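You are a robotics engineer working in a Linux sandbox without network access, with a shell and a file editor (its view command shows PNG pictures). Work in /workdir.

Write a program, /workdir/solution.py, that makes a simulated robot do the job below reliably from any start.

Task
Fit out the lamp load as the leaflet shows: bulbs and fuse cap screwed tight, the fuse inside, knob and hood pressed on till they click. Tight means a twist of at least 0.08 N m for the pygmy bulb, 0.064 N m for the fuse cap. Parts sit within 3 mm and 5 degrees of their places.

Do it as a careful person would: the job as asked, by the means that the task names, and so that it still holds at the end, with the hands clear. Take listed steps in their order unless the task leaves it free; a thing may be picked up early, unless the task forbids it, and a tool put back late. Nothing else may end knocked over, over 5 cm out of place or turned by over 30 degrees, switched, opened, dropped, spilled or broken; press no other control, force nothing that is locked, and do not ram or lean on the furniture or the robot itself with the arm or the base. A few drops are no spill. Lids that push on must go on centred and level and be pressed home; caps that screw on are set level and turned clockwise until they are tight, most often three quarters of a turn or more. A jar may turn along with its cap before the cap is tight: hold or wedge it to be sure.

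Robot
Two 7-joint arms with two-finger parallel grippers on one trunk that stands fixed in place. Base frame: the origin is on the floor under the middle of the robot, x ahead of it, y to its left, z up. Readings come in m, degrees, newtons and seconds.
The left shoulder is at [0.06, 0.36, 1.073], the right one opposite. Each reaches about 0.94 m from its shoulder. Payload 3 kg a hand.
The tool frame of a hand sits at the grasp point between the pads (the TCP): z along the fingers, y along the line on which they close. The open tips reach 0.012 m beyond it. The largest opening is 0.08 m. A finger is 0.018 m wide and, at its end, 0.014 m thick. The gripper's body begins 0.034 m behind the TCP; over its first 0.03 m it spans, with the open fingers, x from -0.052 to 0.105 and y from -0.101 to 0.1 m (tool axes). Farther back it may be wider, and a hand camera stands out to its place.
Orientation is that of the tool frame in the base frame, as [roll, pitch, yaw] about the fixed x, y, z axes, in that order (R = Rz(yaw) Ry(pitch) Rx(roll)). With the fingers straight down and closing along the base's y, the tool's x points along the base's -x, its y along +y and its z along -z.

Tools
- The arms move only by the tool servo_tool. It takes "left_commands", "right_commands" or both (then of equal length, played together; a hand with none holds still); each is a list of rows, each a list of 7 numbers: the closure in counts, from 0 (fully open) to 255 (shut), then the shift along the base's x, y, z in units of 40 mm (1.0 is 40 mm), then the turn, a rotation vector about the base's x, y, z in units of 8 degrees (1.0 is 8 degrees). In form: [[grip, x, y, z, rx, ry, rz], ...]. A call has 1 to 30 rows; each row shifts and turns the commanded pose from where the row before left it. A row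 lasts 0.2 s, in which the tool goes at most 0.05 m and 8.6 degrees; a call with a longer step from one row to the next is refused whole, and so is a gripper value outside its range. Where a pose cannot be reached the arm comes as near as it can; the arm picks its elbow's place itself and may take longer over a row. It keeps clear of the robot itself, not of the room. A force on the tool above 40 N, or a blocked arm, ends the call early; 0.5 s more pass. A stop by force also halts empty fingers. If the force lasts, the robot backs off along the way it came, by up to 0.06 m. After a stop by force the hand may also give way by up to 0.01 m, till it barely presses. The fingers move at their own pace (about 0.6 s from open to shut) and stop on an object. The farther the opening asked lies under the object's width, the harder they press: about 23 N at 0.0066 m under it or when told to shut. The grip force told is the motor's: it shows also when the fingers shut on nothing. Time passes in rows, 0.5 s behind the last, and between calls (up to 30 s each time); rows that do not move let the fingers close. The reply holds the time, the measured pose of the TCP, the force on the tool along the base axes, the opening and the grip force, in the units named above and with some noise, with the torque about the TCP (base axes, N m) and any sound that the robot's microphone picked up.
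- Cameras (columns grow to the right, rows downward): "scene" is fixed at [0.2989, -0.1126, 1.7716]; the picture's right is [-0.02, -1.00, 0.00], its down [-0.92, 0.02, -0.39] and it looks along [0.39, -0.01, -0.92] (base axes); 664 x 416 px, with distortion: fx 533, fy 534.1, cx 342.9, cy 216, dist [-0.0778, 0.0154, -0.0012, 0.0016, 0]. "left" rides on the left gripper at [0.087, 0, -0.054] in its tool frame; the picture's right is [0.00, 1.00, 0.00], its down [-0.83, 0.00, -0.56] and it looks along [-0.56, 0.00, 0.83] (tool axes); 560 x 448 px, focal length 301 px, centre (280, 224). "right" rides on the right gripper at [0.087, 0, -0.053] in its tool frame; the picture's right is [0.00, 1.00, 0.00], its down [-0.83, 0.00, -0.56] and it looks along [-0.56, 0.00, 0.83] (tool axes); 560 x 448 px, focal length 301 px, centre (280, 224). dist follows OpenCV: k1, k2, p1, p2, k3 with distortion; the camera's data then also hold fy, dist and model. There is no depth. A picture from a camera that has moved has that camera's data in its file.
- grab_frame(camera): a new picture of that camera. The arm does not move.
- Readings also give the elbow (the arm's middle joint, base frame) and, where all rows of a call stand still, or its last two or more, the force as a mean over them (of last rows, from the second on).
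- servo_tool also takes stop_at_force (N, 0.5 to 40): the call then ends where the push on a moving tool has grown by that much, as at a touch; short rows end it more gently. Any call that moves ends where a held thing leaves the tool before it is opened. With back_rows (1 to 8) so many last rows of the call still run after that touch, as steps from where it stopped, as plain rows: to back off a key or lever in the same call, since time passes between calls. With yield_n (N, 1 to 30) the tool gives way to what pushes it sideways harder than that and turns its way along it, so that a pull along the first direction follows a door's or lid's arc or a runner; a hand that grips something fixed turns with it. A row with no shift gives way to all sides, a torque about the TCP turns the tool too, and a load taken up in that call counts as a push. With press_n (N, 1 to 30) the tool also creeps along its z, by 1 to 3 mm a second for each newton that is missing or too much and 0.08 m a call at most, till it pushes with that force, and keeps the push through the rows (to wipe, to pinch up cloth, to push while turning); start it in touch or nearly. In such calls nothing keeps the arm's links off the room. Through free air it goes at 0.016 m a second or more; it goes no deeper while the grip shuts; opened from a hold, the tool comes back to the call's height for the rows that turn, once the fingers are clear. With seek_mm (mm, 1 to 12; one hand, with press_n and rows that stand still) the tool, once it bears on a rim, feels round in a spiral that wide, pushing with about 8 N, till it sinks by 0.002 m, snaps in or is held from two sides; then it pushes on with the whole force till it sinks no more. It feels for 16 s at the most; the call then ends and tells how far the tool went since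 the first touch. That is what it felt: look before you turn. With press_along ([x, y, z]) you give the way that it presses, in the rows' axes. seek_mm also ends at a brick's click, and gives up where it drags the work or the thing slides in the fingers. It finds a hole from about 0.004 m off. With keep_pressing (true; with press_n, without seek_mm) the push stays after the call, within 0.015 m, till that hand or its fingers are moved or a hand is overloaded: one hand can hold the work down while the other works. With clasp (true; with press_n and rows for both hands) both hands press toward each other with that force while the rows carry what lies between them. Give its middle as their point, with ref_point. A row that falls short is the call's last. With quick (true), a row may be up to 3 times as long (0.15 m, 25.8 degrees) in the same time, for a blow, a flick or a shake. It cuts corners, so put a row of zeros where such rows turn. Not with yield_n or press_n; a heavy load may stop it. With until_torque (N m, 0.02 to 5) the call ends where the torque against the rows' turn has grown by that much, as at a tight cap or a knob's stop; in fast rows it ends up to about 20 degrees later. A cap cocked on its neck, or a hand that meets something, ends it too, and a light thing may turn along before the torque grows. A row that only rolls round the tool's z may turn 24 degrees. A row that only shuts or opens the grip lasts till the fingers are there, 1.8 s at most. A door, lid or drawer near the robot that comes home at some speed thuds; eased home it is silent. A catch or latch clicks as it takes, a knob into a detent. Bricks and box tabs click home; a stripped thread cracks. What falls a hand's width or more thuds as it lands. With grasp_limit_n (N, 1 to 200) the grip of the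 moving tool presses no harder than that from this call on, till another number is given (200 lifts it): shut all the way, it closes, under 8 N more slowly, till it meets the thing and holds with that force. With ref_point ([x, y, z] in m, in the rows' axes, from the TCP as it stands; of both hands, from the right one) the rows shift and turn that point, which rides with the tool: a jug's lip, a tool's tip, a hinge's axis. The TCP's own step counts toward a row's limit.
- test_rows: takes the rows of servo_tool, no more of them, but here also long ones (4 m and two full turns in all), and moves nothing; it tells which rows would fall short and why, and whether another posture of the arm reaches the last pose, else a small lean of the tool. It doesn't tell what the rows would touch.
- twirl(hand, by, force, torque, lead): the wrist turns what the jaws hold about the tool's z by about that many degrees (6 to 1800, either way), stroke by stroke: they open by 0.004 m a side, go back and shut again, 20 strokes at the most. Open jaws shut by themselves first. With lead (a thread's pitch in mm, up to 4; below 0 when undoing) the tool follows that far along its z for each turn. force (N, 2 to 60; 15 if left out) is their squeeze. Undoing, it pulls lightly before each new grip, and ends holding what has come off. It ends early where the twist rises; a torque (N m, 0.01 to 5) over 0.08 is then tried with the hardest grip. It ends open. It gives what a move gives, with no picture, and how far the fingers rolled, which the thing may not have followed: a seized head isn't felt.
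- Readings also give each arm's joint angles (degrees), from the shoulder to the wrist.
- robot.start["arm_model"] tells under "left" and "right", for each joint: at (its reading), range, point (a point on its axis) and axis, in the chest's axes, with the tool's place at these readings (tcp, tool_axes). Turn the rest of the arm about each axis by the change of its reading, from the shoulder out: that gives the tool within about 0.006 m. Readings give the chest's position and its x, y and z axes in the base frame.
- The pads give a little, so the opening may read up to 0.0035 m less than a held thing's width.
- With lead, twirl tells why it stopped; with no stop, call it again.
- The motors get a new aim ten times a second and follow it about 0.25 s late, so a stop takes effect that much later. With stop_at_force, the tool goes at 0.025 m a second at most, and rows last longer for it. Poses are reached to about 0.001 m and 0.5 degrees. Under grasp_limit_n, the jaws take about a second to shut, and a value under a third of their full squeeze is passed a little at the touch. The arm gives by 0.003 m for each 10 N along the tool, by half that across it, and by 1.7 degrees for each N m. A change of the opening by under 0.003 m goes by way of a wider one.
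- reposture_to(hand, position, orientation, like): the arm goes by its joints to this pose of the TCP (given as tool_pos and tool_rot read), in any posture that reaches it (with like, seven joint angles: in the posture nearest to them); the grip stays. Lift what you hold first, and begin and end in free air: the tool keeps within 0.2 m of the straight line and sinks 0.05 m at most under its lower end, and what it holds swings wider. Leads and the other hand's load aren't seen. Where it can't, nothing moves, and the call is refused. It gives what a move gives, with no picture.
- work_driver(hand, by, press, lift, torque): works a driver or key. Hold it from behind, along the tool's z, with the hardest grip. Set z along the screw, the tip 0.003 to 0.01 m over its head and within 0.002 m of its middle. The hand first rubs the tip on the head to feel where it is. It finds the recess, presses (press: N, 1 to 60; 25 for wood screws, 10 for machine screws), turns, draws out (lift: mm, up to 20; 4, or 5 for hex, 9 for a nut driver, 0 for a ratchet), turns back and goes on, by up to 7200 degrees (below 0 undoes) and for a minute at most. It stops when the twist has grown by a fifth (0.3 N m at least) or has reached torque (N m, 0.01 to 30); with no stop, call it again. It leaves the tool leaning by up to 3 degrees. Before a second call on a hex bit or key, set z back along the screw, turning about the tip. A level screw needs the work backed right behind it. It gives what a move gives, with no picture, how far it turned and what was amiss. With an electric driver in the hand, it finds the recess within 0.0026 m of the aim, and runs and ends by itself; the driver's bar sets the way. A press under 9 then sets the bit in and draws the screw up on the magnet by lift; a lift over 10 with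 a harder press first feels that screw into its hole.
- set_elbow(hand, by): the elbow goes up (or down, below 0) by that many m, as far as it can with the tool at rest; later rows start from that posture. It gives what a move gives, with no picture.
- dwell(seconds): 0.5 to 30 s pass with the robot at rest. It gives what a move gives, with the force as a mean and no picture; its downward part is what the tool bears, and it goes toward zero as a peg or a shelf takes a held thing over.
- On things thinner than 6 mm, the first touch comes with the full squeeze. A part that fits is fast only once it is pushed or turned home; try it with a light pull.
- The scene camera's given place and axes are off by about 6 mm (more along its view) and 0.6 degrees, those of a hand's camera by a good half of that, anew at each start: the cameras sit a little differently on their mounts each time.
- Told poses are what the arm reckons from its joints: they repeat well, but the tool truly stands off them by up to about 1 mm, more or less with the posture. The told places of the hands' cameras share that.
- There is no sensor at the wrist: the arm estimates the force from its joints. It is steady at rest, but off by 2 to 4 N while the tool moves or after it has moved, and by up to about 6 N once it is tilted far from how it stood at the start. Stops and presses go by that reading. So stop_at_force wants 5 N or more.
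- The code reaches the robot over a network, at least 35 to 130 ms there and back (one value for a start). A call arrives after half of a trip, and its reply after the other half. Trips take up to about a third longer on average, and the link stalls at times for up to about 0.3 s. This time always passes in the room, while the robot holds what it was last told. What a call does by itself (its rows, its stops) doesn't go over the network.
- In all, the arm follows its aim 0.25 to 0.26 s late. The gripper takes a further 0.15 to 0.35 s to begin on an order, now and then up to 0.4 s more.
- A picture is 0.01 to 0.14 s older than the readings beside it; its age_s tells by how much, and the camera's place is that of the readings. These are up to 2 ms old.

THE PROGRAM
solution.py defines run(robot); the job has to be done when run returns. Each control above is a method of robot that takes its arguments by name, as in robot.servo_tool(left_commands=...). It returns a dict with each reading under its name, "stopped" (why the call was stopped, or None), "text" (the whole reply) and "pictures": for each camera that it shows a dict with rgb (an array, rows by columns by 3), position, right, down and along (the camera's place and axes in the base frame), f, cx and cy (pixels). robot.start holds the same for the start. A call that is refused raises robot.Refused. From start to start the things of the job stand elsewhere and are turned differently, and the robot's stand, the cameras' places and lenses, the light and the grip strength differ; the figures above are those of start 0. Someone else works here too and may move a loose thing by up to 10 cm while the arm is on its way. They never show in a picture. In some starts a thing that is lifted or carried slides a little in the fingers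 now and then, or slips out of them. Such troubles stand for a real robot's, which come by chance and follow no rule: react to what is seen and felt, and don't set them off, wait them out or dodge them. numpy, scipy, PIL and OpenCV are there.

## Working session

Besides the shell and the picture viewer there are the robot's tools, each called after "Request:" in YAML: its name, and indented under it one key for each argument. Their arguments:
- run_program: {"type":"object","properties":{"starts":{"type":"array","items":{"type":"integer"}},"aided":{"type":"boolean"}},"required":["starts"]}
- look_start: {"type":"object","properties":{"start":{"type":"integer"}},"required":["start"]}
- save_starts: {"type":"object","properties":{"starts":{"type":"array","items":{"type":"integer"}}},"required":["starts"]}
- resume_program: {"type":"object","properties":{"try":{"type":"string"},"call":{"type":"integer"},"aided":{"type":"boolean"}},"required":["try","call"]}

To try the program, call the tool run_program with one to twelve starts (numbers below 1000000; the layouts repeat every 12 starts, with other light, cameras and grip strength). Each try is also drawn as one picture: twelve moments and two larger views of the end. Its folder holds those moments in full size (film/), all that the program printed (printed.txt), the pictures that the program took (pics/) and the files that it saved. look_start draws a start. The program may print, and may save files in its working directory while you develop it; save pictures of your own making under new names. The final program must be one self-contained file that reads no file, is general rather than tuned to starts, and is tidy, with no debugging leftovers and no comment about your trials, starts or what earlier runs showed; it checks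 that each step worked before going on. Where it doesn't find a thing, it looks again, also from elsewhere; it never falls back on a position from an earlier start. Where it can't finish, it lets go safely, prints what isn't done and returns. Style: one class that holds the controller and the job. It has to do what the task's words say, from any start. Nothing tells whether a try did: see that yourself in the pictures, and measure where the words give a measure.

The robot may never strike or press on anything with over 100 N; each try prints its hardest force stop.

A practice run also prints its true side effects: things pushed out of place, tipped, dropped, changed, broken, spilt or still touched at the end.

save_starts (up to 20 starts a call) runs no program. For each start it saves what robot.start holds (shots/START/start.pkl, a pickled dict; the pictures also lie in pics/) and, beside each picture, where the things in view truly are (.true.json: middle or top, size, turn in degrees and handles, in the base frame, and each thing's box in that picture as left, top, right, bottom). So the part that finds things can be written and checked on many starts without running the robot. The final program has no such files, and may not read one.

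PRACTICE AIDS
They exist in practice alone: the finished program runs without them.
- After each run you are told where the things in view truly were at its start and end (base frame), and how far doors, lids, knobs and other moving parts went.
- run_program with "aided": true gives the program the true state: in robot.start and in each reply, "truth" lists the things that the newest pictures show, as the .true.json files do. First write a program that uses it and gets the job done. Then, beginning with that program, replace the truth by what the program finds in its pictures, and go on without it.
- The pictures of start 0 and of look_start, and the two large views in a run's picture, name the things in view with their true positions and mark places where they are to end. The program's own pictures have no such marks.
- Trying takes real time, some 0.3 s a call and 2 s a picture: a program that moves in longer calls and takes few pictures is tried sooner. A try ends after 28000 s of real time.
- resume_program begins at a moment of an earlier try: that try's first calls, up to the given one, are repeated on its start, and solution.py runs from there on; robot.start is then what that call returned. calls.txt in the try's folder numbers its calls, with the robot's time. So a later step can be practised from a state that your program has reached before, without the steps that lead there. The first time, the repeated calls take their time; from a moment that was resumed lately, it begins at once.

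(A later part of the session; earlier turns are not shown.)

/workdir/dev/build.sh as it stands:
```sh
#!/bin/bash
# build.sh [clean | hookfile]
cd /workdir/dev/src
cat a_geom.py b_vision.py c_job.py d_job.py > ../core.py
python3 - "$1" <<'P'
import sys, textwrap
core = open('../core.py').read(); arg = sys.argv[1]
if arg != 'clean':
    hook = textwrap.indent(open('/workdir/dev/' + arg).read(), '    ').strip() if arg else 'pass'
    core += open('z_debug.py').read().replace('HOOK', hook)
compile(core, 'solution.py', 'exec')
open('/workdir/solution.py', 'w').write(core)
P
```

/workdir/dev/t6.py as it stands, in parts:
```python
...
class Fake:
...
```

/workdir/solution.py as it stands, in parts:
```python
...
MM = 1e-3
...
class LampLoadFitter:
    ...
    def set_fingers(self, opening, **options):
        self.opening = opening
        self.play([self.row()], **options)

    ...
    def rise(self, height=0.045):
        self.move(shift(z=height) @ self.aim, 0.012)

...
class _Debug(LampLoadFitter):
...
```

Request:
run_program:
  starts: [5,6,7,8,9,10,11,13]
  aided: true

```text
start 5: the program crashed; ended at 2 s after 1 calls; force stops 0; side effects: none; picture: runs/017_start5/film.png
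truly, at the start (base frame, m): slim fuse middle [0.902, 0.221, 0.76], turned -92.0 degrees; pygmy bulb middle [0.761, 0.226, 0.771], turned -92.0 degrees; pygmy bulb middle [0.808, 0.225, 0.771], turned -92.0 degrees; pygmy bulb middle [0.855, 0.223, 0.771], turned -92.0 degrees; fuse cap middle [0.671, 0.075, 0.753], turned -86.0 degrees; cream knob middle [0.701, 0.025, 0.749], turned -88.0 degrees; amber hood middle [0.781, -0.106, 0.78], turned 9.0 degrees; soldering iron middle [0.66, 0.5, 0.802], turned 0.0 degrees; iron cord middle [0.658, 0.429, 0.767]; iron rest middle [0.671, 0.5, 0.789], turned -90.0 degrees; bulb rack middle [0.831, 0.224, 0.748], turned -92.0 degrees; brass wool middle [0.7, 0.6, 0.783], slid to -0.0 (shut 0.0, open 0.012); temperature dial middle [0.836, 0.499, 0.79], turned to 0.0 degrees (shut 0.0, open 240.0); brass wool pot middle [0.7, 0.6, 0.775], turned -90.0 degrees; lamp load case middle [0.795, 0.06, 0.772], turned -90.0 degrees; soldering station switch middle [0.855, 0.553, 0.798], slid to 0.0 (shut 0.0, open 0.01)
truly, at the end (base frame, m): slim fuse middle [0.902, 0.221, 0.76], turned -92.0 degrees; pygmy bulb middle [0.761, 0.226, 0.771], turned -92.0 degrees; pygmy bulb middle [0.808, 0.225, 0.771], turned -92.0 degrees; pygmy bulb middle [0.855, 0.223, 0.771], turned -92.0 degrees; fuse cap middle [0.671, 0.075, 0.753], turned -86.0 degrees; cream knob middle [0.701, 0.025, 0.749], turned -88.0 degrees; amber hood middle [0.781, -0.106, 0.78], turned 9.0 degrees; soldering iron middle [0.66, 0.5, 0.802], turned 0.0 degrees; iron cord middle [0.658, 0.429, 0.767]; iron rest middle [0.671, 0.5, 0.789], turned -90.0 degrees; bulb rack middle [0.831, 0.224, 0.748], turned -92.0 degrees; brass wool middle [0.7, 0.6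, 0.783], slid to -0.0 (shut 0.0, open 0.012); temperature dial middle [0.836, 0.499, 0.79], turned to 0.0 degrees (shut 0.0, open 240.0); brass wool pot middle [0.7, 0.6, 0.775], turned -90.0 degrees; lamp load case middle [0.795, 0.06, 0.772], turned -90.0 degrees; soldering station switch middle [0.855, 0.553, 0.798], slid to 0.0 (shut 0.0, open 0.01)
truly, parts that move: brass wool slides from 0 (shut) to 12 (open) mm: -0 at the start, -0 to -0 on the way, -0 at the end; temperature dial turns from 0 (shut) to 240 (open) degrees: 0 at the start, 0 to 0 on the way, 0 at the end; soldering station switch slides from 0 (shut) to 10 (open) mm: 0 at the start, 0 to 0 on the way, 0 at the end
Traceback (most recent call last):
  File "solution.py", line 1057, in run
    job.run()
    ~~~~~~~^^
  File "solution.py", line 976, in run
    self.begin()
    ~~~~~~~~~~^^
  File "solution.py", line 1015, in begin
    if not s.resumed: LampLoadFitter.begin(s)
                      ~~~~~~~~~~~~~~~~~~~~^^^
  File "solution.py", line 972, in begin
    self.survey(self.find_case())
                ~~~~~~~~~~~~~~^^
  File "solution.py", line 1041, in f
    _log('>> %s %s #%d %.0fs wall %.0f' % (name, thing.name if thing else '', s.robot.n, s.robot.t, _time.time() - _T0)); s.save(name)
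                                                                                                                          ~~~~~~^^^^^^
  File "solution.py", line 1029, in save
    P(open('state_%03d.pkl' % s.robot.n, 'wb')).dump(d)
    ~~~~~~~~~~~~~~~~~~~~~~~~~~~~~~~~~~~~~~~~~~~~~~~~^^^
AttributeError: Can't get local object 'run.<locals>._skip'

start 6: the program crashed; ended at 2 s after 1 calls; force stops 0; side effects: none; picture: runs/017_start6/film.png
truly, at the start (base frame, m): slim fuse middle [0.831, 0.23, 0.76], turned -88.0 degrees; pygmy bulb middle [0.69, 0.224, 0.771], turned -88.0 degrees; pygmy bulb middle [0.737, 0.226, 0.771], turned -88.0 degrees; pygmy bulb middle [0.784, 0.228, 0.771], turned -88.0 degrees; fuse cap middle [0.657, 0.118, 0.753], turned -69.0 degrees; cream knob middle [0.688, 0.022, 0.749], turned -58.0 degrees; amber hood middle [0.792, -0.093, 0.78], turned -12.0 degrees; soldering iron middle [0.66, 0.5, 0.802], turned 0.0 degrees; iron cord middle [0.658, 0.429, 0.767]; iron rest middle [0.67, 0.5, 0.789], turned -90.0 degrees; brass wool middle [0.7, 0.6, 0.783], slid to -0.0 (shut 0.0, open 0.012); brass wool pot middle [0.7, 0.6, 0.775], turned -90.0 degrees; bulb rack middle [0.76, 0.227, 0.748], turned -88.0 degrees; temperature dial middle [0.836, 0.499, 0.79], turned to 0.0 degrees (shut 0.0, open 240.0)
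truly, at the end (base frame, m): slim fuse middle [0.831, 0.23, 0.76], turned -88.0 degrees; pygmy bulb middle [0.69, 0.224, 0.771], turned -88.0 degrees; pygmy bulb middle [0.737, 0.226, 0.771], turned -88.0 degrees; pygmy bulb middle [0.784, 0.228, 0.771], turned -88.0 degrees; fuse cap middle [0.657, 0.118, 0.753], turned -69.0 degrees; cream knob middle [0.688, 0.022, 0.749], turned -58.0 degrees; amber hood middle [0.792, -0.093, 0.78], turned -12.0 degrees; soldering iron middle [0.66, 0.5, 0.802], turned 0.0 degrees; iron cord middle [0.658, 0.429, 0.767]; iron rest middle [0.67, 0.5, 0.789], turned -90.0 degrees; brass wool middle [0.7, 0.6, 0.783], slid to -0.0 (shut 0.0, open 0.012); brass wool pot middle [0.7, 0.6, 0.775], turned -90.0 degrees; bulb rack middle [0.76, 0.227, 0.748], turned -88.0 degrees; temperature dial middle [0.836, 0.499, 0.79], turned to 0.0 degrees (shut 0.0, open 240.0)
truly, parts that move: brass wool slides from 0 (shut) to 12 (open) mm: -0 at the start, -0 to -0 on the way, -0 at the end; temperature dial turns from 0 (shut) to 240 (open) degrees: 0 at the start, 0 to 0 on the way, 0 at the end
Traceback (most recent call last):
  File "solution.py", line 1057, in run
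    job.run()
    ~~~~~~~^^
  File "solution.py", line 976, in run
    self.begin()
    ~~~~~~~~~~^^
  File "solution.py", line 1015, in begin
    if not s.resumed: LampLoadFitter.begin(s)
                      ~~~~~~~~~~~~~~~~~~~~^^^
  File "solution.py", line 972, in begin
    self.survey(self.find_case())
                ~~~~~~~~~~~~~~^^
  File "solution.py", line 1041, in f
    _log('>> %s %s #%d %.0fs wall %.0f' % (name, thing.name if thing else '', s.robot.n, s.robot.t, _time.time() - _T0)); s.save(name)
                                                                                                                          ~~~~~~^^^^^^
  File "solution.py", line 1029, in save
    P(open('state_%03d.pkl' % s.robot.n, 'wb')).dump(d)
    ~~~~~~~~~~~~~~~~~~~~~~~~~~~~~~~~~~~~~~~~~~~~~~~~^^^
AttributeError: Can't get local object 'run.<locals>._skip'

start 7: the program crashed; ended at 2 s after 1 calls; force stops 0; side effects: none; picture: runs/017_start7/film.png
truly, at the start (base frame, m): slim fuse middle [0.83, 0.195, 0.76], turned -104.0 degrees; pygmy bulb middle [0.693, 0.23, 0.771], turned -104.0 degrees; pygmy bulb middle [0.739, 0.219, 0.771], turned -104.0 degrees; pygmy bulb middle [0.784, 0.207, 0.771], turned -104.0 degrees; fuse cap middle [0.657, 0.048, 0.753], turned -72.0 degrees; cream knob middle [0.674, -0.024, 0.749], turned -115.0 degrees; amber hood middle [0.81, -0.09, 0.78], turned -10.0 degrees; iron cord middle [0.658, 0.429, 0.767]; soldering iron middle [0.66, 0.5, 0.802], turned 0.0 degrees; iron rest middle [0.67, 0.5, 0.789], turned -90.0 degrees; lamp load case middle [0.795, 0.06, 0.772], turned -90.0 degrees; bulb rack middle [0.761, 0.213, 0.748], turned -104.0 degrees; leaflet middle [0.91, -0.381, 0.873], turned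 -90.0 degrees
truly, at the end (base frame, m): pygmy bulb middle [0.693, 0.23, 0.771], turned -104.0 degrees; pygmy bulb middle [0.739, 0.219, 0.771], turned -104.0 degrees; pygmy bulb middle [0.784, 0.207, 0.771], turned -104.0 degrees; fuse cap middle [0.657, 0.048, 0.753], turned -72.0 degrees; cream knob middle [0.674, -0.024, 0.749], turned -115.0 degrees; amber hood middle [0.81, -0.09, 0.78], turned -10.0 degrees; iron cord middle [0.658, 0.429, 0.767]; soldering iron middle [0.66, 0.5, 0.802], turned 0.0 degrees; iron rest middle [0.67, 0.5, 0.789], turned -90.0 degrees; bulb rack middle [0.761, 0.213, 0.748], turned -104.0 degrees
Traceback (most recent call last):
  File "solution.py", line 1057, in run
    job.run()
    ~~~~~~~^^
  File "solution.py", line 976, in run
    self.begin()
    ~~~~~~~~~~^^
  File "solution.py", line 1015, in begin
    if not s.resumed: LampLoadFitter.begin(s)
                      ~~~~~~~~~~~~~~~~~~~~^^^
  File "solution.py", line 972, in begin
    self.survey(self.find_case())
                ~~~~~~~~~~~~~~^^
  File "solution.py", line 1041, in f
    _log('>> %s %s #%d %.0fs wall %.0f' % (name, thing.name if thing else '', s.robot.n, s.robot.t, _time.time() - _T0)); s.save(name)
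                                                                                                                          ~~~~~~^^^^^^
  File "solution.py", line 1029, in save
    P(open('state_%03d.pkl' % s.robot.n, 'wb')).dump(d)
    ~~~~~~~~~~~~~~~~~~~~~~~~~~~~~~~~~~~~~~~~~~~~~~~~^^^
AttributeError: Can't get local object 'run.<locals>._skip'

start 8: the program crashed; ended at 2 s after 1 calls; force stops 0; side effects: none; picture: runs/017_start8/film.png
truly, at the start (base frame, m): slim fuse middle [0.806, 0.219, 0.76], turned -85.0 degrees; pygmy bulb middle [0.666, 0.207, 0.771], turned -85.0 degrees; pygmy bulb middle [0.713, 0.211, 0.771], turned -85.0 degrees; pygmy bulb middle [0.759, 0.215, 0.771], turned -85.0 degrees; fuse cap middle [0.705, 0.081, 0.753], turned -124.0 degrees; cream knob middle [0.671, 0.028, 0.749], turned -129.0 degrees; amber hood middle [0.737, -0.087, 0.78], turned 0.0 degrees; soldering iron middle [0.66, 0.5, 0.802], turned 0.0 degrees; iron cord middle [0.658, 0.429, 0.767]; lamp load case middle [0.795, 0.06, 0.772], turned -90.0 degrees; iron rest middle [0.67, 0.5, 0.789], turned -90.0 degrees; bulb rack middle [0.735, 0.213, 0.748], turned -85.0 degrees; leaflet middle [0.931, -0.383, 0.873], turned -92.0 degrees
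truly, at the end (base frame, m): slim fuse middle [0.806, 0.219, 0.76], turned -85.0 degrees; pygmy bulb middle [0.666, 0.207, 0.771], turned -85.0 degrees; pygmy bulb middle [0.713, 0.211, 0.771], turned -85.0 degrees; pygmy bulb middle [0.759, 0.215, 0.771], turned -85.0 degrees; fuse cap middle [0.705, 0.081, 0.753], turned -124.0 degrees; cream knob middle [0.671, 0.028, 0.749], turned -129.0 degrees; amber hood middle [0.737, -0.087, 0.78], turned 0.0 degrees; soldering iron middle [0.66, 0.5, 0.802], turned 0.0 degrees; iron cord middle [0.658, 0.429, 0.767]; iron rest middle [0.67, 0.5, 0.789], turned -90.0 degrees; bulb rack middle [0.735, 0.213, 0.748], turned -85.0 degrees
Traceback (most recent call last):
  File "solution.py", line 1057, in run
    job.run()
    ~~~~~~~^^
  File "solution.py", line 976, in run
    self.begin()
    ~~~~~~~~~~^^
  File "solution.py", line 1015, in begin
    if not s.resumed: LampLoadFitter.begin(s)
                      ~~~~~~~~~~~~~~~~~~~~^^^
  File "solution.py", line 972, in begin
    self.survey(self.find_case())
                ~~~~~~~~~~~~~~^^
  File "solution.py", line 1041, in f
    _log('>> %s %s #%d %.0fs wall %.0f' % (name, thing.name if thing else '', s.robot.n, s.robot.t, _time.time() - _T0)); s.save(name)
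                                                                                                                          ~~~~~~^^^^^^
  File "solution.py", line 1029, in save
    P(open('state_%03d.pkl' % s.robot.n, 'wb')).dump(d)
    ~~~~~~~~~~~~~~~~~~~~~~~~~~~~~~~~~~~~~~~~~~~~~~~~^^^
AttributeError: Can't get local object 'run.<locals>._skip'

start 9: the program crashed; ended at 2 s after 1 calls; force stops 0; side effects: none; picture: runs/017_start9/film.png
truly, at the start (base frame, m): slim fuse middle [0.841, 0.243, 0.76], turned -92.0 degrees; pygmy bulb middle [0.7, 0.247, 0.771], turned -92.0 degrees; pygmy bulb middle [0.747, 0.245, 0.771], turned -92.0 degrees; pygmy bulb middle [0.794, 0.244, 0.771], turned -92.0 degrees; fuse cap middle [0.709, 0.158, 0.753], turned -88.0 degrees; cream knob middle [0.685, 0.052, 0.749], turned -103.0 degrees; amber hood middle [0.781, -0.099, 0.78], turned -8.0 degrees; soldering iron middle [0.66, 0.5, 0.802], turned 0.0 degrees; iron cord middle [0.658, 0.429, 0.767]; iron rest middle [0.671, 0.5, 0.789], turned -90.0 degrees; leaflet middle [0.902, -0.387, 0.873], turned -90.0 degrees; bulb rack middle [0.77, 0.245, 0.748], turned -92.0 degrees; lamp load case middle [0.795, 0.06, 0.772], turned -90.0 degrees; temperature dial middle [0.836, 0.499, 0.79], turned to 0.0 degrees (shut 0.0, open 240.0); brass wool middle [0.7, 0.6, 0.783], slid to -0.0 (shut 0.0, open 0.012)
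truly, at the end (base frame, m): slim fuse middle [0.841, 0.243, 0.76], turned -92.0 degrees; pygmy bulb middle [0.7, 0.247, 0.771], turned -92.0 degrees; pygmy bulb middle [0.747, 0.245, 0.771], turned -92.0 degrees; pygmy bulb middle [0.794, 0.244, 0.771], turned -92.0 degrees; fuse cap middle [0.709, 0.158, 0.753], turned -88.0 degrees; cream knob middle [0.685, 0.052, 0.749], turned -103.0 degrees; amber hood middle [0.781, -0.099, 0.78], turned -8.0 degrees; soldering iron middle [0.66, 0.5, 0.802], turned 0.0 degrees; iron cord middle [0.658, 0.429, 0.767]; iron rest middle [0.671, 0.5, 0.789], turned -90.0 degrees; bulb rack middle [0.77, 0.245, 0.748], turned -92.0 degrees; temperature dial middle [0.836, 0.499, 0.79], turned to 0.0 degrees (shut 0.0, open 240.0); brass wool middle [0.7, 0.6, 0.783], slid to -0.0 (shut 0.0, open 0.012); brass wool pot middle [0.7, 0.6, 0.775], turned -90.0 degrees
truly, parts that move: temperature dial turns from 0 (shut) to 240 (open) degrees: 0 at the start, 0 to 0 on the way, 0 at the end; brass wool slides from 0 (shut) to 12 (open) mm: -0 at the start, -0 to -0 on the way, -0 at the end
Traceback (most recent call last):
  File "solution.py", line 1057, in run
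    job.run()
    ~~~~~~~^^
  File "solution.py", line 976, in run
    self.begin()
    ~~~~~~~~~~^^
  File "solution.py", line 1015, in begin
    if not s.resumed: LampLoadFitter.begin(s)
                      ~~~~~~~~~~~~~~~~~~~~^^^
  File "solution.py", line 972, in begin
    self.survey(self.find_case())
                ~~~~~~~~~~~~~~^^
  File "solution.py", line 1041, in f
    _log('>> %s %s #%d %.0fs wall %.0f' % (name, thing.name if thing else '', s.robot.n, s.robot.t, _time.time() - _T0)); s.save(name)
                                                                                                                          ~~~~~~^^^^^^
  File "solution.py", line 1029, in save
    P(open('state_%03d.pkl' % s.robot.n, 'wb')).dump(d)
    ~~~~~~~~~~~~~~~~~~~~~~~~~~~~~~~~~~~~~~~~~~~~~~~~^^^
AttributeError: Can't get local object 'run.<locals>._skip'

start 10: the program crashed; ended at 3 s after 1 calls; force stops 0; side effects: none; picture: runs/017_start10/film.png
truly, at the start (base frame, m): slim fuse middle [0.853, 0.213, 0.76], turned -85.0 degrees; pygmy bulb middle [0.713, 0.2, 0.771], turned -85.0 degrees; pygmy bulb middle [0.76, 0.204, 0.771], turned -85.0 degrees; pygmy bulb middle [0.807, 0.209, 0.771], turned -85.0 degrees; fuse cap middle [0.667, 0.139, 0.753], turned -90.0 degrees; cream knob middle [0.689, 0.059, 0.749], turned -55.0 degrees; amber hood middle [0.82, -0.088, 0.78], turned -1.0 degrees; iron cord middle [0.658, 0.429, 0.767]; soldering iron middle [0.66, 0.5, 0.802], turned 0.0 degrees; leaflet middle [0.81, -0.384, 0.873], turned -91.0 degrees; iron rest middle [0.671, 0.5, 0.789], turned -90.0 degrees; bulb rack middle [0.783, 0.207, 0.748], turned -85.0 degrees; lamp load case middle [0.795, 0.06, 0.772], turned -90.0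 degrees
truly, at the end (base frame, m): slim fuse middle [0.853, 0.213, 0.76], turned -85.0 degrees; pygmy bulb middle [0.713, 0.2, 0.771], turned -85.0 degrees; pygmy bulb middle [0.76, 0.204, 0.771], turned -85.0 degrees; pygmy bulb middle [0.807, 0.209, 0.771], turned -85.0 degrees; fuse cap middle [0.667, 0.139, 0.753], turned -90.0 degrees; cream knob middle [0.689, 0.059, 0.749], turned -55.0 degrees; amber hood middle [0.82, -0.088, 0.78], turned -1.0 degrees; iron cord middle [0.658, 0.429, 0.767]; soldering iron middle [0.66, 0.5, 0.802], turned 0.0 degrees; iron rest middle [0.671, 0.5, 0.789], turned -90.0 degrees; bulb rack middle [0.783, 0.207, 0.748], turned -85.0 degrees; leaflet middle [0.81, -0.384, 0.873], turned -91.0 degrees; lamp load case middle [0.795, 0.06, 0.772], turned -90.0 degrees
Traceback (most recent call last):
  File "solution.py", line 1057, in run
    job.run()
    ~~~~~~~^^
  File "solution.py", line 976, in run
    self.begin()
    ~~~~~~~~~~^^
  File "solution.py", line 1015, in begin
    if not s.resumed: LampLoadFitter.begin(s)
                      ~~~~~~~~~~~~~~~~~~~~^^^
  File "solution.py", line 972, in begin
    self.survey(self.find_case())
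                ~~~~~~~~~~~~~~^^
  File "solution.py", line 1041, in f
    _log('>> %s %s #%d %.0fs wall %.0f' % (name, thing.name if thing else '', s.robot.n, s.robot.t, _time.time() - _T0)); s.save(name)
                                                                                                                          ~~~~~~^^^^^^
  File "solution.py", line 1029, in save
    P(open('state_%03d.pkl' % s.robot.n, 'wb')).dump(d)
    ~~~~~~~~~~~~~~~~~~~~~~~~~~~~~~~~~~~~~~~~~~~~~~~~^^^
AttributeError: Can't get local object 'run.<locals>._skip'

start 11: the program crashed; ended at 2 s after 1 calls; force stops 0; side effects: none; picture: runs/017_start11/film.png
truly, at the start (base frame, m): slim fuse middle [0.843, 0.196, 0.76], turned -91.0 degrees; pygmy bulb middle [0.702, 0.199, 0.771], turned -91.0 degrees; pygmy bulb middle [0.749, 0.198, 0.771], turned -91.0 degrees; pygmy bulb middle [0.796, 0.197, 0.771], turned -91.0 degrees; fuse cap middle [0.684, 0.086, 0.753], turned -103.0 degrees; cream knob middle [0.712, 0.008, 0.749], turned -88.0 degrees; amber hood middle [0.809, -0.099, 0.78], turned 6.0 degrees; iron cord middle [0.658, 0.429, 0.767]; soldering iron middle [0.66, 0.5, 0.802], turned 0.0 degrees; bulb rack middle [0.772, 0.198, 0.748], turned -91.0 degrees; iron rest middle [0.671, 0.5, 0.789], turned -90.0 degrees; lamp load case middle [0.795, 0.06, 0.772], turned -90.0 degrees; leaflet middle [0.87, -0.384, 0.873], turned -88.0 degrees; brass wool pot middle [0.7, 0.6, 0.775], turned -90.0 degrees
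truly, at the end (base frame, m): slim fuse middle [0.843, 0.196, 0.76], turned -91.0 degrees; pygmy bulb middle [0.702, 0.199, 0.771], turned -91.0 degrees; pygmy bulb middle [0.749, 0.198, 0.771], turned -91.0 degrees; pygmy bulb middle [0.796, 0.197, 0.771], turned -91.0 degrees; fuse cap middle [0.684, 0.086, 0.753], turned -103.0 degrees; cream knob middle [0.712, 0.008, 0.749], turned -88.0 degrees; amber hood middle [0.809, -0.099, 0.78], turned 6.0 degrees; iron cord middle [0.658, 0.429, 0.767]; soldering iron middle [0.66, 0.5, 0.802], turned 0.0 degrees; bulb rack middle [0.772, 0.198, 0.748], turned -91.0 degrees; iron rest middle [0.671, 0.5, 0.789], turned -90.0 degrees; lamp load case middle [0.795, 0.06, 0.772], turned -90.0 degrees; brass wool pot middle [0.7, 0.6, 0.775], turned -90.0 degrees
Traceback (most recent call last):
  File "solution.py", line 1057, in run
    job.run()
    ~~~~~~~^^
  File "solution.py", line 976, in run
    self.begin()
    ~~~~~~~~~~^^
  File "solution.py", line 1015, in begin
    if not s.resumed: LampLoadFitter.begin(s)
                      ~~~~~~~~~~~~~~~~~~~~^^^
  File "solution.py", line 972, in begin
    self.survey(self.find_case())
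                ~~~~~~~~~~~~~~^^
  File "solution.py", line 1041, in f
    _log('>> %s %s #%d %.0fs wall %.0f' % (name, thing.name if thing else '', s.robot.n, s.robot.t, _time.time() - _T0)); s.save(name)
                                                                                                                          ~~~~~~^^^^^^
  File "solution.py", line 1029, in save
    P(open('state_%03d.pkl' % s.robot.n, 'wb')).dump(d)
    ~~~~~~~~~~~~~~~~~~~~~~~~~~~~~~~~~~~~~~~~~~~~~~~~^^^
AttributeError: Can't get local object 'run.<locals>._skip'

start 13: the program crashed; ended at 2 s after 1 calls; force stops 0; side effects: none; picture: runs/017_start13/film.png
truly, at the start (base frame, m): slim fuse middle [0.876, 0.194, 0.76], turned -97.0 degrees; pygmy bulb middle [0.736, 0.211, 0.771], turned -97.0 degrees; pygmy bulb middle [0.782, 0.205, 0.771], turned -97.0 degrees; pygmy bulb middle [0.829, 0.2, 0.771], turned -97.0 degrees; fuse cap middle [0.697, 0.14, 0.753], turned -66.0 degrees; cream knob middle [0.697, 0.068, 0.749], turned -98.0 degrees; amber hood middle [0.741, -0.094, 0.78], turned 5.0 degrees; soldering iron middle [0.66, 0.5, 0.802], turned 0.0 degrees; leaflet middle [0.899, -0.383, 0.873], turned -90.0 degrees; iron cord middle [0.658, 0.429, 0.767]; iron rest middle [0.671, 0.5, 0.789], turned -90.0 degrees; lamp load case middle [0.795, 0.06, 0.772], turned -90.0 degrees
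truly, at the end (base frame, m): slim fuse middle [0.876, 0.194, 0.76], turned -97.0 degrees; pygmy bulb middle [0.736, 0.211, 0.771], turned -97.0 degrees; pygmy bulb middle [0.782, 0.205, 0.771], turned -97.0 degrees; pygmy bulb middle [0.829, 0.2, 0.771], turned -97.0 degrees; fuse cap middle [0.697, 0.14, 0.753], turned -66.0 degrees; cream knob middle [0.697, 0.068, 0.749], turned -98.0 degrees; amber hood middle [0.741, -0.094, 0.78], turned 5.0 degrees; soldering iron middle [0.66, 0.5, 0.802], turned 0.0 degrees; iron cord middle [0.658, 0.429, 0.767]; iron rest middle [0.671, 0.5, 0.789], turned -90.0 degrees
Traceback (most recent call last):
  File "solution.py", line 1057, in run
    job.run()
    ~~~~~~~^^
  File "solution.py", line 976, in run
    self.begin()
    ~~~~~~~~~~^^
  File "solution.py", line 1015, in begin
    if not s.resumed: LampLoadFitter.begin(s)
                      ~~~~~~~~~~~~~~~~~~~~^^^
  File "solution.py", line 972, in begin
    self.survey(self.find_case())
                ~~~~~~~~~~~~~~^^
  File "solution.py", line 1041, in f
    _log('>> %s %s #%d %.0fs wall %.0f' % (name, thing.name if thing else '', s.robot.n, s.robot.t, _time.time() - _T0)); s.save(name)
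                                                                                                                          ~~~~~~^^^^^^
  File "solution.py", line 1029, in save
    P(open('state_%03d.pkl' % s.robot.n, 'wb')).dump(d)
    ~~~~~~~~~~~~~~~~~~~~~~~~~~~~~~~~~~~~~~~~~~~~~~~~^^^
AttributeError: Can't get local object 'run.<locals>._skip'
```

```bash
cd /workdir/dev; cat > h_noscrew.py <<'P'
def _skip(s, part): s.set_fingers(part.width + 7 * MM); s.rise(); part.done = True
_Debug.screw = _skip
P
./build.sh h_noscrew.py; cat > smoke.py <<'P'
# offline smoke test of the debug build: runs until the first real motion is needed
import sys, os, runpy; sys.path.insert(0, '/workdir/dev')
from t6 import Fake
os.makedirs('/tmp/smoke', exist_ok=True); os.chdir('/tmp/smoke')
class F(Fake):
    n = 0
    def grab_frame(s, camera):
        s.n += 1
        if s.n > 6: print('smoke ok'); sys.exit()
        return Fake.grab_frame(s, camera)
runpy.run_path('/workdir/solution.py')['run'](F(0))
P
python3 smoke.py; tail -3 /tmp/smoke/log.txt | cut -c1-150; python3 -m pyflakes ../solution.py 2>&1 | head
```

```text
smoke ok
>> pick bulb #13 0s wall 21
 plan_pick bulb ->   (696.3 217.4 743.7) h-0.1 t0.0   
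   #14 0s servo9  (511.5 280.5 1075.4) 0/0 F 0.0 0.0 0.0 Mz 0.0 w79.9 0.1 off -184.8 63.0 242.7|1.8 19.9 10.0 
python3.13: No module named pyflakes
```

Request:
run_program:
  starts: [5,6,7,8,9,10]
  aided: true

```text
start 5: the program ran to its end; ended at 266 s after 179 calls; force stops 0; side effects: none; picture: runs/018_start5/film.png
truly, at the start (base frame, m): slim fuse middle [0.902, 0.221, 0.76], turned -92.0 degrees; pygmy bulb middle [0.761, 0.226, 0.771], turned -92.0 degrees; pygmy bulb middle [0.808, 0.225, 0.771], turned -92.0 degrees; pygmy bulb middle [0.855, 0.223, 0.771], turned -92.0 degrees; fuse cap middle [0.671, 0.075, 0.753], turned -86.0 degrees; cream knob middle [0.701, 0.025, 0.749], turned -88.0 degrees; amber hood middle [0.781, -0.106, 0.78], turned 9.0 degrees; soldering iron middle [0.66, 0.5, 0.802], turned 0.0 degrees; iron cord middle [0.658, 0.429, 0.767]; iron rest middle [0.671, 0.5, 0.789], turned -90.0 degrees; bulb rack middle [0.831, 0.224, 0.748], turned -92.0 degrees; brass wool middle [0.7, 0.6, 0.783], slid to -0.0 (shut 0.0, open 0.012); temperature dial middle [0.836, 0.499, 0.79], turned to 0.0 degrees (shut 0.0, open 240.0); brass wool pot middle [0.7, 0.6, 0.775], turned -90.0 degrees; lamp load case middle [0.795, 0.06, 0.772], turned -90.0 degrees; soldering station switch middle [0.855, 0.553, 0.798], slid to 0.0 (shut 0.0, open 0.01)
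truly, at the end (base frame, m): pygmy bulb middle [0.817, 0.016, 0.822], turned -155.0 degrees; pygmy bulb middle [0.818, 0.104, 0.822], turned -147.0 degrees; pygmy bulb middle [0.817, 0.06, 0.823], turned -169.0 degrees; fuse cap middle [0.767, 0.118, 0.804], turned -142.0 degrees; cream knob middle [0.766, 0.002, 0.79], turned -78.0 degrees; amber hood middle [0.817, 0.06, 0.817], turned -90.0 degrees; iron cord middle [0.658, 0.429, 0.767]; soldering iron middle [0.66, 0.5, 0.802], turned 0.0 degrees; lamp load case middle [0.795, 0.06, 0.772], turned -90.0 degrees; bulb rack middle [0.831, 0.224, 0.748], turned -92.0 degrees; iron rest middle [0.671, 0.5, 0.789], turned -90.0 degrees
truly, parts that move: brass wool slides from 0 (shut) to 12 (open) mm: -0 at the start, -0 to -0 on the way, -0 at the end; temperature dial turns from 0 (shut) to 240 (open) degrees: 0 at the start, 0 to 0 on the way, 0 at the end; soldering station switch slides from 0 (shut) to 10 (open) mm: 0 at the start, 0 to 0 on the way, 0 at the end; top drawer unit drawer slides from 0 (shut) to 485 (open) mm: 0 at the start, 0 to 0 on the way, 0 at the end; bottom left parts cabinet drawer slides from 0 (shut) to 125 (open) mm: 0 at the start, 0 to 0 on the way, 0 at the end; middle left parts cabinet drawer slides from 0 (shut) to 125 (open) mm: 0 at the start, 0 to 0 on the way, 0 at the end; middle drawer unit drawer slides from 0 (shut) to 485 (open) mm: 0 at the start, 0 to 0 on the way, 0 at the end
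t 266 wall 343 calls 179

start 6: the program ran to its end; ended at 258 s after 181 calls; force stops 0; side effects: none; picture: runs/018_start6/film.png
truly, at the start (base frame, m): slim fuse middle [0.831, 0.23, 0.76], turned -88.0 degrees; pygmy bulb middle [0.69, 0.224, 0.771], turned -88.0 degrees; pygmy bulb middle [0.737, 0.226, 0.771], turned -88.0 degrees; pygmy bulb middle [0.784, 0.228, 0.771], turned -88.0 degrees; fuse cap middle [0.657, 0.118, 0.753], turned -69.0 degrees; cream knob middle [0.688, 0.022, 0.749], turned -58.0 degrees; amber hood middle [0.792, -0.093, 0.78], turned -12.0 degrees; soldering iron middle [0.66, 0.5, 0.802], turned 0.0 degrees; iron cord middle [0.658, 0.429, 0.767]; iron rest middle [0.67, 0.5, 0.789], turned -90.0 degrees; brass wool middle [0.7, 0.6, 0.783], slid to -0.0 (shut 0.0, open 0.012); brass wool pot middle [0.7, 0.6, 0.775], turned -90.0 degrees; bulb rack middle [0.76, 0.227, 0.748], turned -88.0 degrees; temperature dial middle [0.836, 0.499, 0.79], turned to 0.0 degrees (shut 0.0, open 240.0)
truly, at the end (base frame, m): pygmy bulb middle [0.816, 0.016, 0.822], turned -151.0 degrees; pygmy bulb middle [0.817, 0.104, 0.822], turned -144.0 degrees; pygmy bulb middle [0.817, 0.06, 0.823], turned -168.0 degrees; fuse cap middle [0.766, 0.119, 0.804], turned -123.0 degrees; cream knob middle [0.765, 0.003, 0.79], turned -38.0 degrees; amber hood middle [0.817, 0.06, 0.817], turned -91.0 degrees; bulb rack middle [0.76, 0.227, 0.748], turned -88.0 degrees; iron cord middle [0.658, 0.429, 0.767]; soldering iron middle [0.66, 0.5, 0.802], turned 0.0 degrees; lamp load case middle [0.795, 0.06, 0.772], turned -91.0 degrees; iron rest middle [0.67, 0.5, 0.789], turned -90.0 degrees
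truly, parts that move: brass wool slides from 0 (shut) to 12 (open) mm: -0 at the start, -0 to -0 on the way, -0 at the end; temperature dial turns from 0 (shut) to 240 (open) degrees: 0 at the start, 0 to 0 on the way, 0 at the end; top drawer unit drawer slides from 0 (shut) to 485 (open) mm: 0 at the start, 0 to 0 on the way, 0 at the end; top middle parts cabinet drawer slides from 0 (shut) to 125 (open) mm: 0 at the start, 0 to 0 on the way, 0 at the end; middle drawer unit drawer slides from 0 (shut) to 485 (open) mm: 0 at the start, 0 to 0 on the way, 0 at the end
t 258 wall 347 calls 181

start 7: the program ran to its end; ended at 274 s after 180 calls; force stops 0; side effects: none; picture: runs/018_start7/film.png
truly, at the start (base frame, m): slim fuse middle [0.83, 0.195, 0.76], turned -104.0 degrees; pygmy bulb middle [0.693, 0.23, 0.771], turned -104.0 degrees; pygmy bulb middle [0.739, 0.219, 0.771], turned -104.0 degrees; pygmy bulb middle [0.784, 0.207, 0.771], turned -104.0 degrees; fuse cap middle [0.657, 0.048, 0.753], turned -72.0 degrees; cream knob middle [0.674, -0.024, 0.749], turned -115.0 degrees; amber hood middle [0.81, -0.09, 0.78], turned -10.0 degrees; iron cord middle [0.658, 0.429, 0.767]; soldering iron middle [0.66, 0.5, 0.802], turned 0.0 degrees; iron rest middle [0.67, 0.5, 0.789], turned -90.0 degrees; lamp load case middle [0.795, 0.06, 0.772], turned -90.0 degrees; bulb rack middle [0.761, 0.213, 0.748], turned -104.0 degrees; leaflet middle [0.91, -0.381, 0.873], turned -90.0 degrees
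truly, at the end (base frame, m): pygmy bulb middle [0.817, 0.017, 0.822], turned -170.0 degrees; pygmy bulb middle [0.817, 0.105, 0.822], turned -162.0 degrees; pygmy bulb middle [0.817, 0.061, 0.823], turned -179.0 degrees; fuse cap middle [0.766, 0.119, 0.803], turned -119.0 degrees; cream knob middle [0.766, 0.003, 0.79], turned -94.0 degrees; amber hood middle [0.817, 0.061, 0.817], turned -90.0 degrees; bulb rack middle [0.761, 0.213, 0.748], turned -104.0 degrees; iron cord middle [0.658, 0.429, 0.767]; soldering iron middle [0.66, 0.5, 0.802], turned 0.0 degrees; lamp load case middle [0.795, 0.061, 0.772], turned -90.0 degrees; iron rest middle [0.67, 0.5, 0.789], turned -90.0 degrees
truly, parts that move: top drawer unit drawer slides from 0 (shut) to 485 (open) mm: 0 at the start, 0 to 0 on the way, 0 at the end; temperature dial turns from 0 (shut) to 240 (open) degrees: 0 at the start, 0 to 0 on the way, 0 at the end; soldering station switch slides from 0 (shut) to 10 (open) mm: 0 at the start, 0 to 0 on the way, 0 at the end; bottom left parts cabinet drawer slides from 0 (shut) to 125 (open) mm: 0 at the start, 0 to 0 on the way, 0 at the end; middle drawer unit drawer slides from 0 (shut) to 485 (open) mm: 0 at the start, 0 to 0 on the way, 0 at the end
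t 274 wall 332 calls 180

start 8: the program ran to its end; ended at 259 s after 185 calls; force stops 0; side effects: none; picture: runs/018_start8/film.png
truly, at the start (base frame, m): slim fuse middle [0.806, 0.219, 0.76], turned -85.0 degrees; pygmy bulb middle [0.666, 0.207, 0.771], turned -85.0 degrees; pygmy bulb middle [0.713, 0.211, 0.771], turned -85.0 degrees; pygmy bulb middle [0.759, 0.215, 0.771], turned -85.0 degrees; fuse cap middle [0.705, 0.081, 0.753], turned -124.0 degrees; cream knob middle [0.671, 0.028, 0.749], turned -129.0 degrees; amber hood middle [0.737, -0.087, 0.78], turned 0.0 degrees; soldering iron middle [0.66, 0.5, 0.802], turned 0.0 degrees; iron cord middle [0.658, 0.429, 0.767]; lamp load case middle [0.795, 0.06, 0.772], turned -90.0 degrees; iron rest middle [0.67, 0.5, 0.789], turned -90.0 degrees; bulb rack middle [0.735, 0.213, 0.748], turned -85.0 degrees; leaflet middle [0.931, -0.383, 0.873], turned -92.0 degrees
truly, at the end (base frame, m): pygmy bulb middle [0.817, 0.016, 0.822], turned -150.0 degrees; pygmy bulb middle [0.818, 0.104, 0.822], turned -154.0 degrees; pygmy bulb middle [0.817, 0.06, 0.823], turned -162.0 degrees; fuse cap middle [0.767, 0.119, 0.804], turned 178.0 degrees; cream knob middle [0.766, 0.003, 0.79], turned -108.0 degrees; amber hood middle [0.817, 0.06, 0.817], turned -90.0 degrees; bulb rack middle [0.735, 0.213, 0.748], turned -85.0 degrees; iron cord middle [0.658, 0.429, 0.767]; soldering iron middle [0.66, 0.5, 0.802], turned 0.0 degrees; lamp load case middle [0.795, 0.06, 0.772], turned -90.0 degrees; iron rest middle [0.67, 0.5, 0.789], turned -90.0 degrees
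truly, parts that move: top drawer unit drawer slides from 0 (shut) to 485 (open) mm: 0 at the start, 0 to 0 on the way, 0 at the end; middle middle parts cabinet drawer slides from 0 (shut) to 125 (open) mm: 0 at the start, 0 to 0 on the way, 0 at the end; top middle parts cabinet drawer slides from 0 (shut) to 125 (open) mm: 0 at the start, 0 to 0 on the way, 0 at the end; temperature dial turns from 0 (shut) to 240 (open) degrees: 0 at the start, 0 to 0 on the way, 0 at the end; middle drawer unit drawer slides from 0 (shut) to 485 (open) mm: 0 at the start, 0 to 0 on the way, 0 at the end; bottom left parts cabinet drawer slides from 0 (shut) to 125 (open) mm: 0 at the start, 0 to 0 on the way, 0 at the end
t 259 wall 352 calls 185

start 9: the program ran to its end; ended at 258 s after 184 calls; force stops 0; side effects: none; picture: runs/018_start9/film.png
truly, at the start (base frame, m): slim fuse middle [0.841, 0.243, 0.76], turned -92.0 degrees; pygmy bulb middle [0.7, 0.247, 0.771], turned -92.0 degrees; pygmy bulb middle [0.747, 0.245, 0.771], turned -92.0 degrees; pygmy bulb middle [0.794, 0.244, 0.771], turned -92.0 degrees; fuse cap middle [0.709, 0.158, 0.753], turned -88.0 degrees; cream knob middle [0.685, 0.052, 0.749], turned -103.0 degrees; amber hood middle [0.781, -0.099, 0.78], turned -8.0 degrees; soldering iron middle [0.66, 0.5, 0.802], turned 0.0 degrees; iron cord middle [0.658, 0.429, 0.767]; iron rest middle [0.671, 0.5, 0.789], turned -90.0 degrees; leaflet middle [0.902, -0.387, 0.873], turned -90.0 degrees; bulb rack middle [0.77, 0.245, 0.748], turned -92.0 degrees; lamp load case middle [0.795, 0.06, 0.772], turned -90.0 degrees; temperature dial middle [0.836, 0.499, 0.79], turned to 0.0 degrees (shut 0.0, open 240.0); brass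 wool middle [0.7, 0.6, 0.783], slid to -0.0 (shut 0.0, open 0.012)
truly, at the end (base frame, m): pygmy bulb middle [0.817, 0.016, 0.822], turned -154.0 degrees; pygmy bulb middle [0.818, 0.104, 0.822], turned -147.0 degrees; pygmy bulb middle [0.817, 0.06, 0.823], turned -169.0 degrees; fuse cap middle [0.767, 0.118, 0.803], turned -146.0 degrees; cream knob middle [0.766, 0.002, 0.79], turned -83.0 degrees; amber hood middle [0.817, 0.06, 0.817], turned -90.0 degrees; bulb rack middle [0.77, 0.245, 0.748], turned -92.0 degrees; iron cord middle [0.658, 0.429, 0.767]; soldering iron middle [0.66, 0.5, 0.802], turned 0.0 degrees; lamp load case middle [0.795, 0.06, 0.772], turned -90.0 degrees; iron rest middle [0.671, 0.5, 0.789], turned -90.0 degrees
truly, parts that move: temperature dial turns from 0 (shut) to 240 (open) degrees: 0 at the start, 0 to 0 on the way, 0 at the end; brass wool slides from 0 (shut) to 12 (open) mm: -0 at the start, -0 to -0 on the way, -0 at the end; top drawer unit drawer slides from 0 (shut) to 485 (open) mm: 0 at the start, 0 to 0 on the way, 0 at the end; middle drawer unit drawer slides from 0 (shut) to 485 (open) mm: 0 at the start, 0 to 0 on the way, 0 at the end
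t 258 wall 348 calls 184

start 10: the program ran to its end; ended at 258 s after 185 calls; force stops 0; side effects: none; picture: runs/018_start10/film.png
truly, at the start (base frame, m): slim fuse middle [0.853, 0.213, 0.76], turned -85.0 degrees; pygmy bulb middle [0.713, 0.2, 0.771], turned -85.0 degrees; pygmy bulb middle [0.76, 0.204, 0.771], turned -85.0 degrees; pygmy bulb middle [0.807, 0.209, 0.771], turned -85.0 degrees; fuse cap middle [0.667, 0.139, 0.753], turned -90.0 degrees; cream knob middle [0.689, 0.059, 0.749], turned -55.0 degrees; amber hood middle [0.82, -0.088, 0.78], turned -1.0 degrees; iron cord middle [0.658, 0.429, 0.767]; soldering iron middle [0.66, 0.5, 0.802], turned 0.0 degrees; leaflet middle [0.81, -0.384, 0.873], turned -91.0 degrees; iron rest middle [0.671, 0.5, 0.789], turned -90.0 degrees; bulb rack middle [0.783, 0.207, 0.748], turned -85.0 degrees; lamp load case middle [0.795, 0.06, 0.772], turned -90.0 degrees
truly, at the end (base frame, m): pygmy bulb middle [0.817, 0.016, 0.822], turned -150.0 degrees; pygmy bulb middle [0.817, 0.104, 0.822], turned -141.0 degrees; pygmy bulb middle [0.817, 0.06, 0.823], turned -161.0 degrees; fuse cap middle [0.766, 0.118, 0.803], turned -146.0 degrees; cream knob middle [0.766, 0.002, 0.79], turned -35.0 degrees; amber hood middle [0.817, 0.06, 0.817], turned -90.0 degrees; iron cord middle [0.658, 0.429, 0.767]; bulb rack middle [0.783, 0.207, 0.748], turned -85.0 degrees; soldering iron middle [0.66, 0.5, 0.802], turned 0.0 degrees; lamp load case middle [0.795, 0.06, 0.772], turned -90.0 degrees; iron rest middle [0.671, 0.5, 0.789], turned -90.0 degrees; leaflet middle [0.81, -0.384, 0.873], turned -91.0 degrees
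truly, parts that move: top drawer unit drawer slides from 0 (shut) to 485 (open) mm: 0 at the start, 0 to 0 on the way, 0 at the end; temperature dial turns from 0 (shut) to 240 (open) degrees: 0 at the start, 0 to 0 on the way, 0 at the end; bottom left parts cabinet drawer slides from 0 (shut) to 125 (open) mm: 0 at the start, 0 to 0 on the way, 0 at the end; middle drawer unit drawer slides from 0 (shut) to 485 (open) mm: 0 at the start, 0 to 0 on the way, 0 at the end
t 258 wall 324 calls 185
```

```bash
cd /workdir; ls; ls dev dev/src; wc -l dev/src/*.py; cat dev/build.sh; cat dev/lg.sh; cat dev/h_noscrew.py; ls runs 2>/dev/null | tail -20
```

```text
dev
pics
runs
shots
solution.py
start0
dev:
base.py
build.sh
cal.pkl
core.py
fit0.py
grid.py
h1.py
h_noscrew.py
last.sh
lg.sh
mont.py
off.py
smoke.py
src
t1.py
t2.py
t3.py
t4.py
t5.py
t6.py
t7.py
t8.py

dev/src:
a_geom.py
b_vision.py
c_job.py
d_job.py
z_debug.py
  189 dev/src/a_geom.py
  192 dev/src/b_vision.py
  296 dev/src/c_job.py
  308 dev/src/d_job.py
   73 dev/src/z_debug.py
 1058 total
#!/bin/bash
# build.sh [clean | hookfile]
cd /workdir/dev/src
cat a_geom.py b_vision.py c_job.py d_job.py > ../core.py
python3 - "$1" <<'P'
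import sys, textwrap
core = open('../core.py').read(); arg = sys.argv[1]
if arg != 'clean':
    hook = textwrap.indent(open('/workdir/dev/' + arg).read(), '    ').strip() if arg else 'pass'
    core += open('z_debug.py').read().replace('HOOK', hook)
compile(core, 'solution.py', 'exec')
open('/workdir/solution.py', 'w').write(core)
P
#!/bin/bash
# brief log of a run
grep "^>>\|False\|None\|heard\|search\|END\|LOST\|stop" /workdir/runs/$1/log.txt | grep -v "stop_at_force': [0-9]*} [^\[]*$" | sed 's/stopped in row/stop/; s/(left hand): the //' | cut -c1-${2:-170}
def _skip(s, part): s.set_fingers(part.width + 7 * MM); s.rise(); part.done = True
_Debug.screw = _skip
014_start0
015_start0
016_start1
016_start2
016_start3
016_start4
017_start10
017_start11
017_start13
017_start5
017_start6
017_start7
017_start8
017_start9
018_start10
018_start5
018_start6
018_start7
018_start8
018_start9
```

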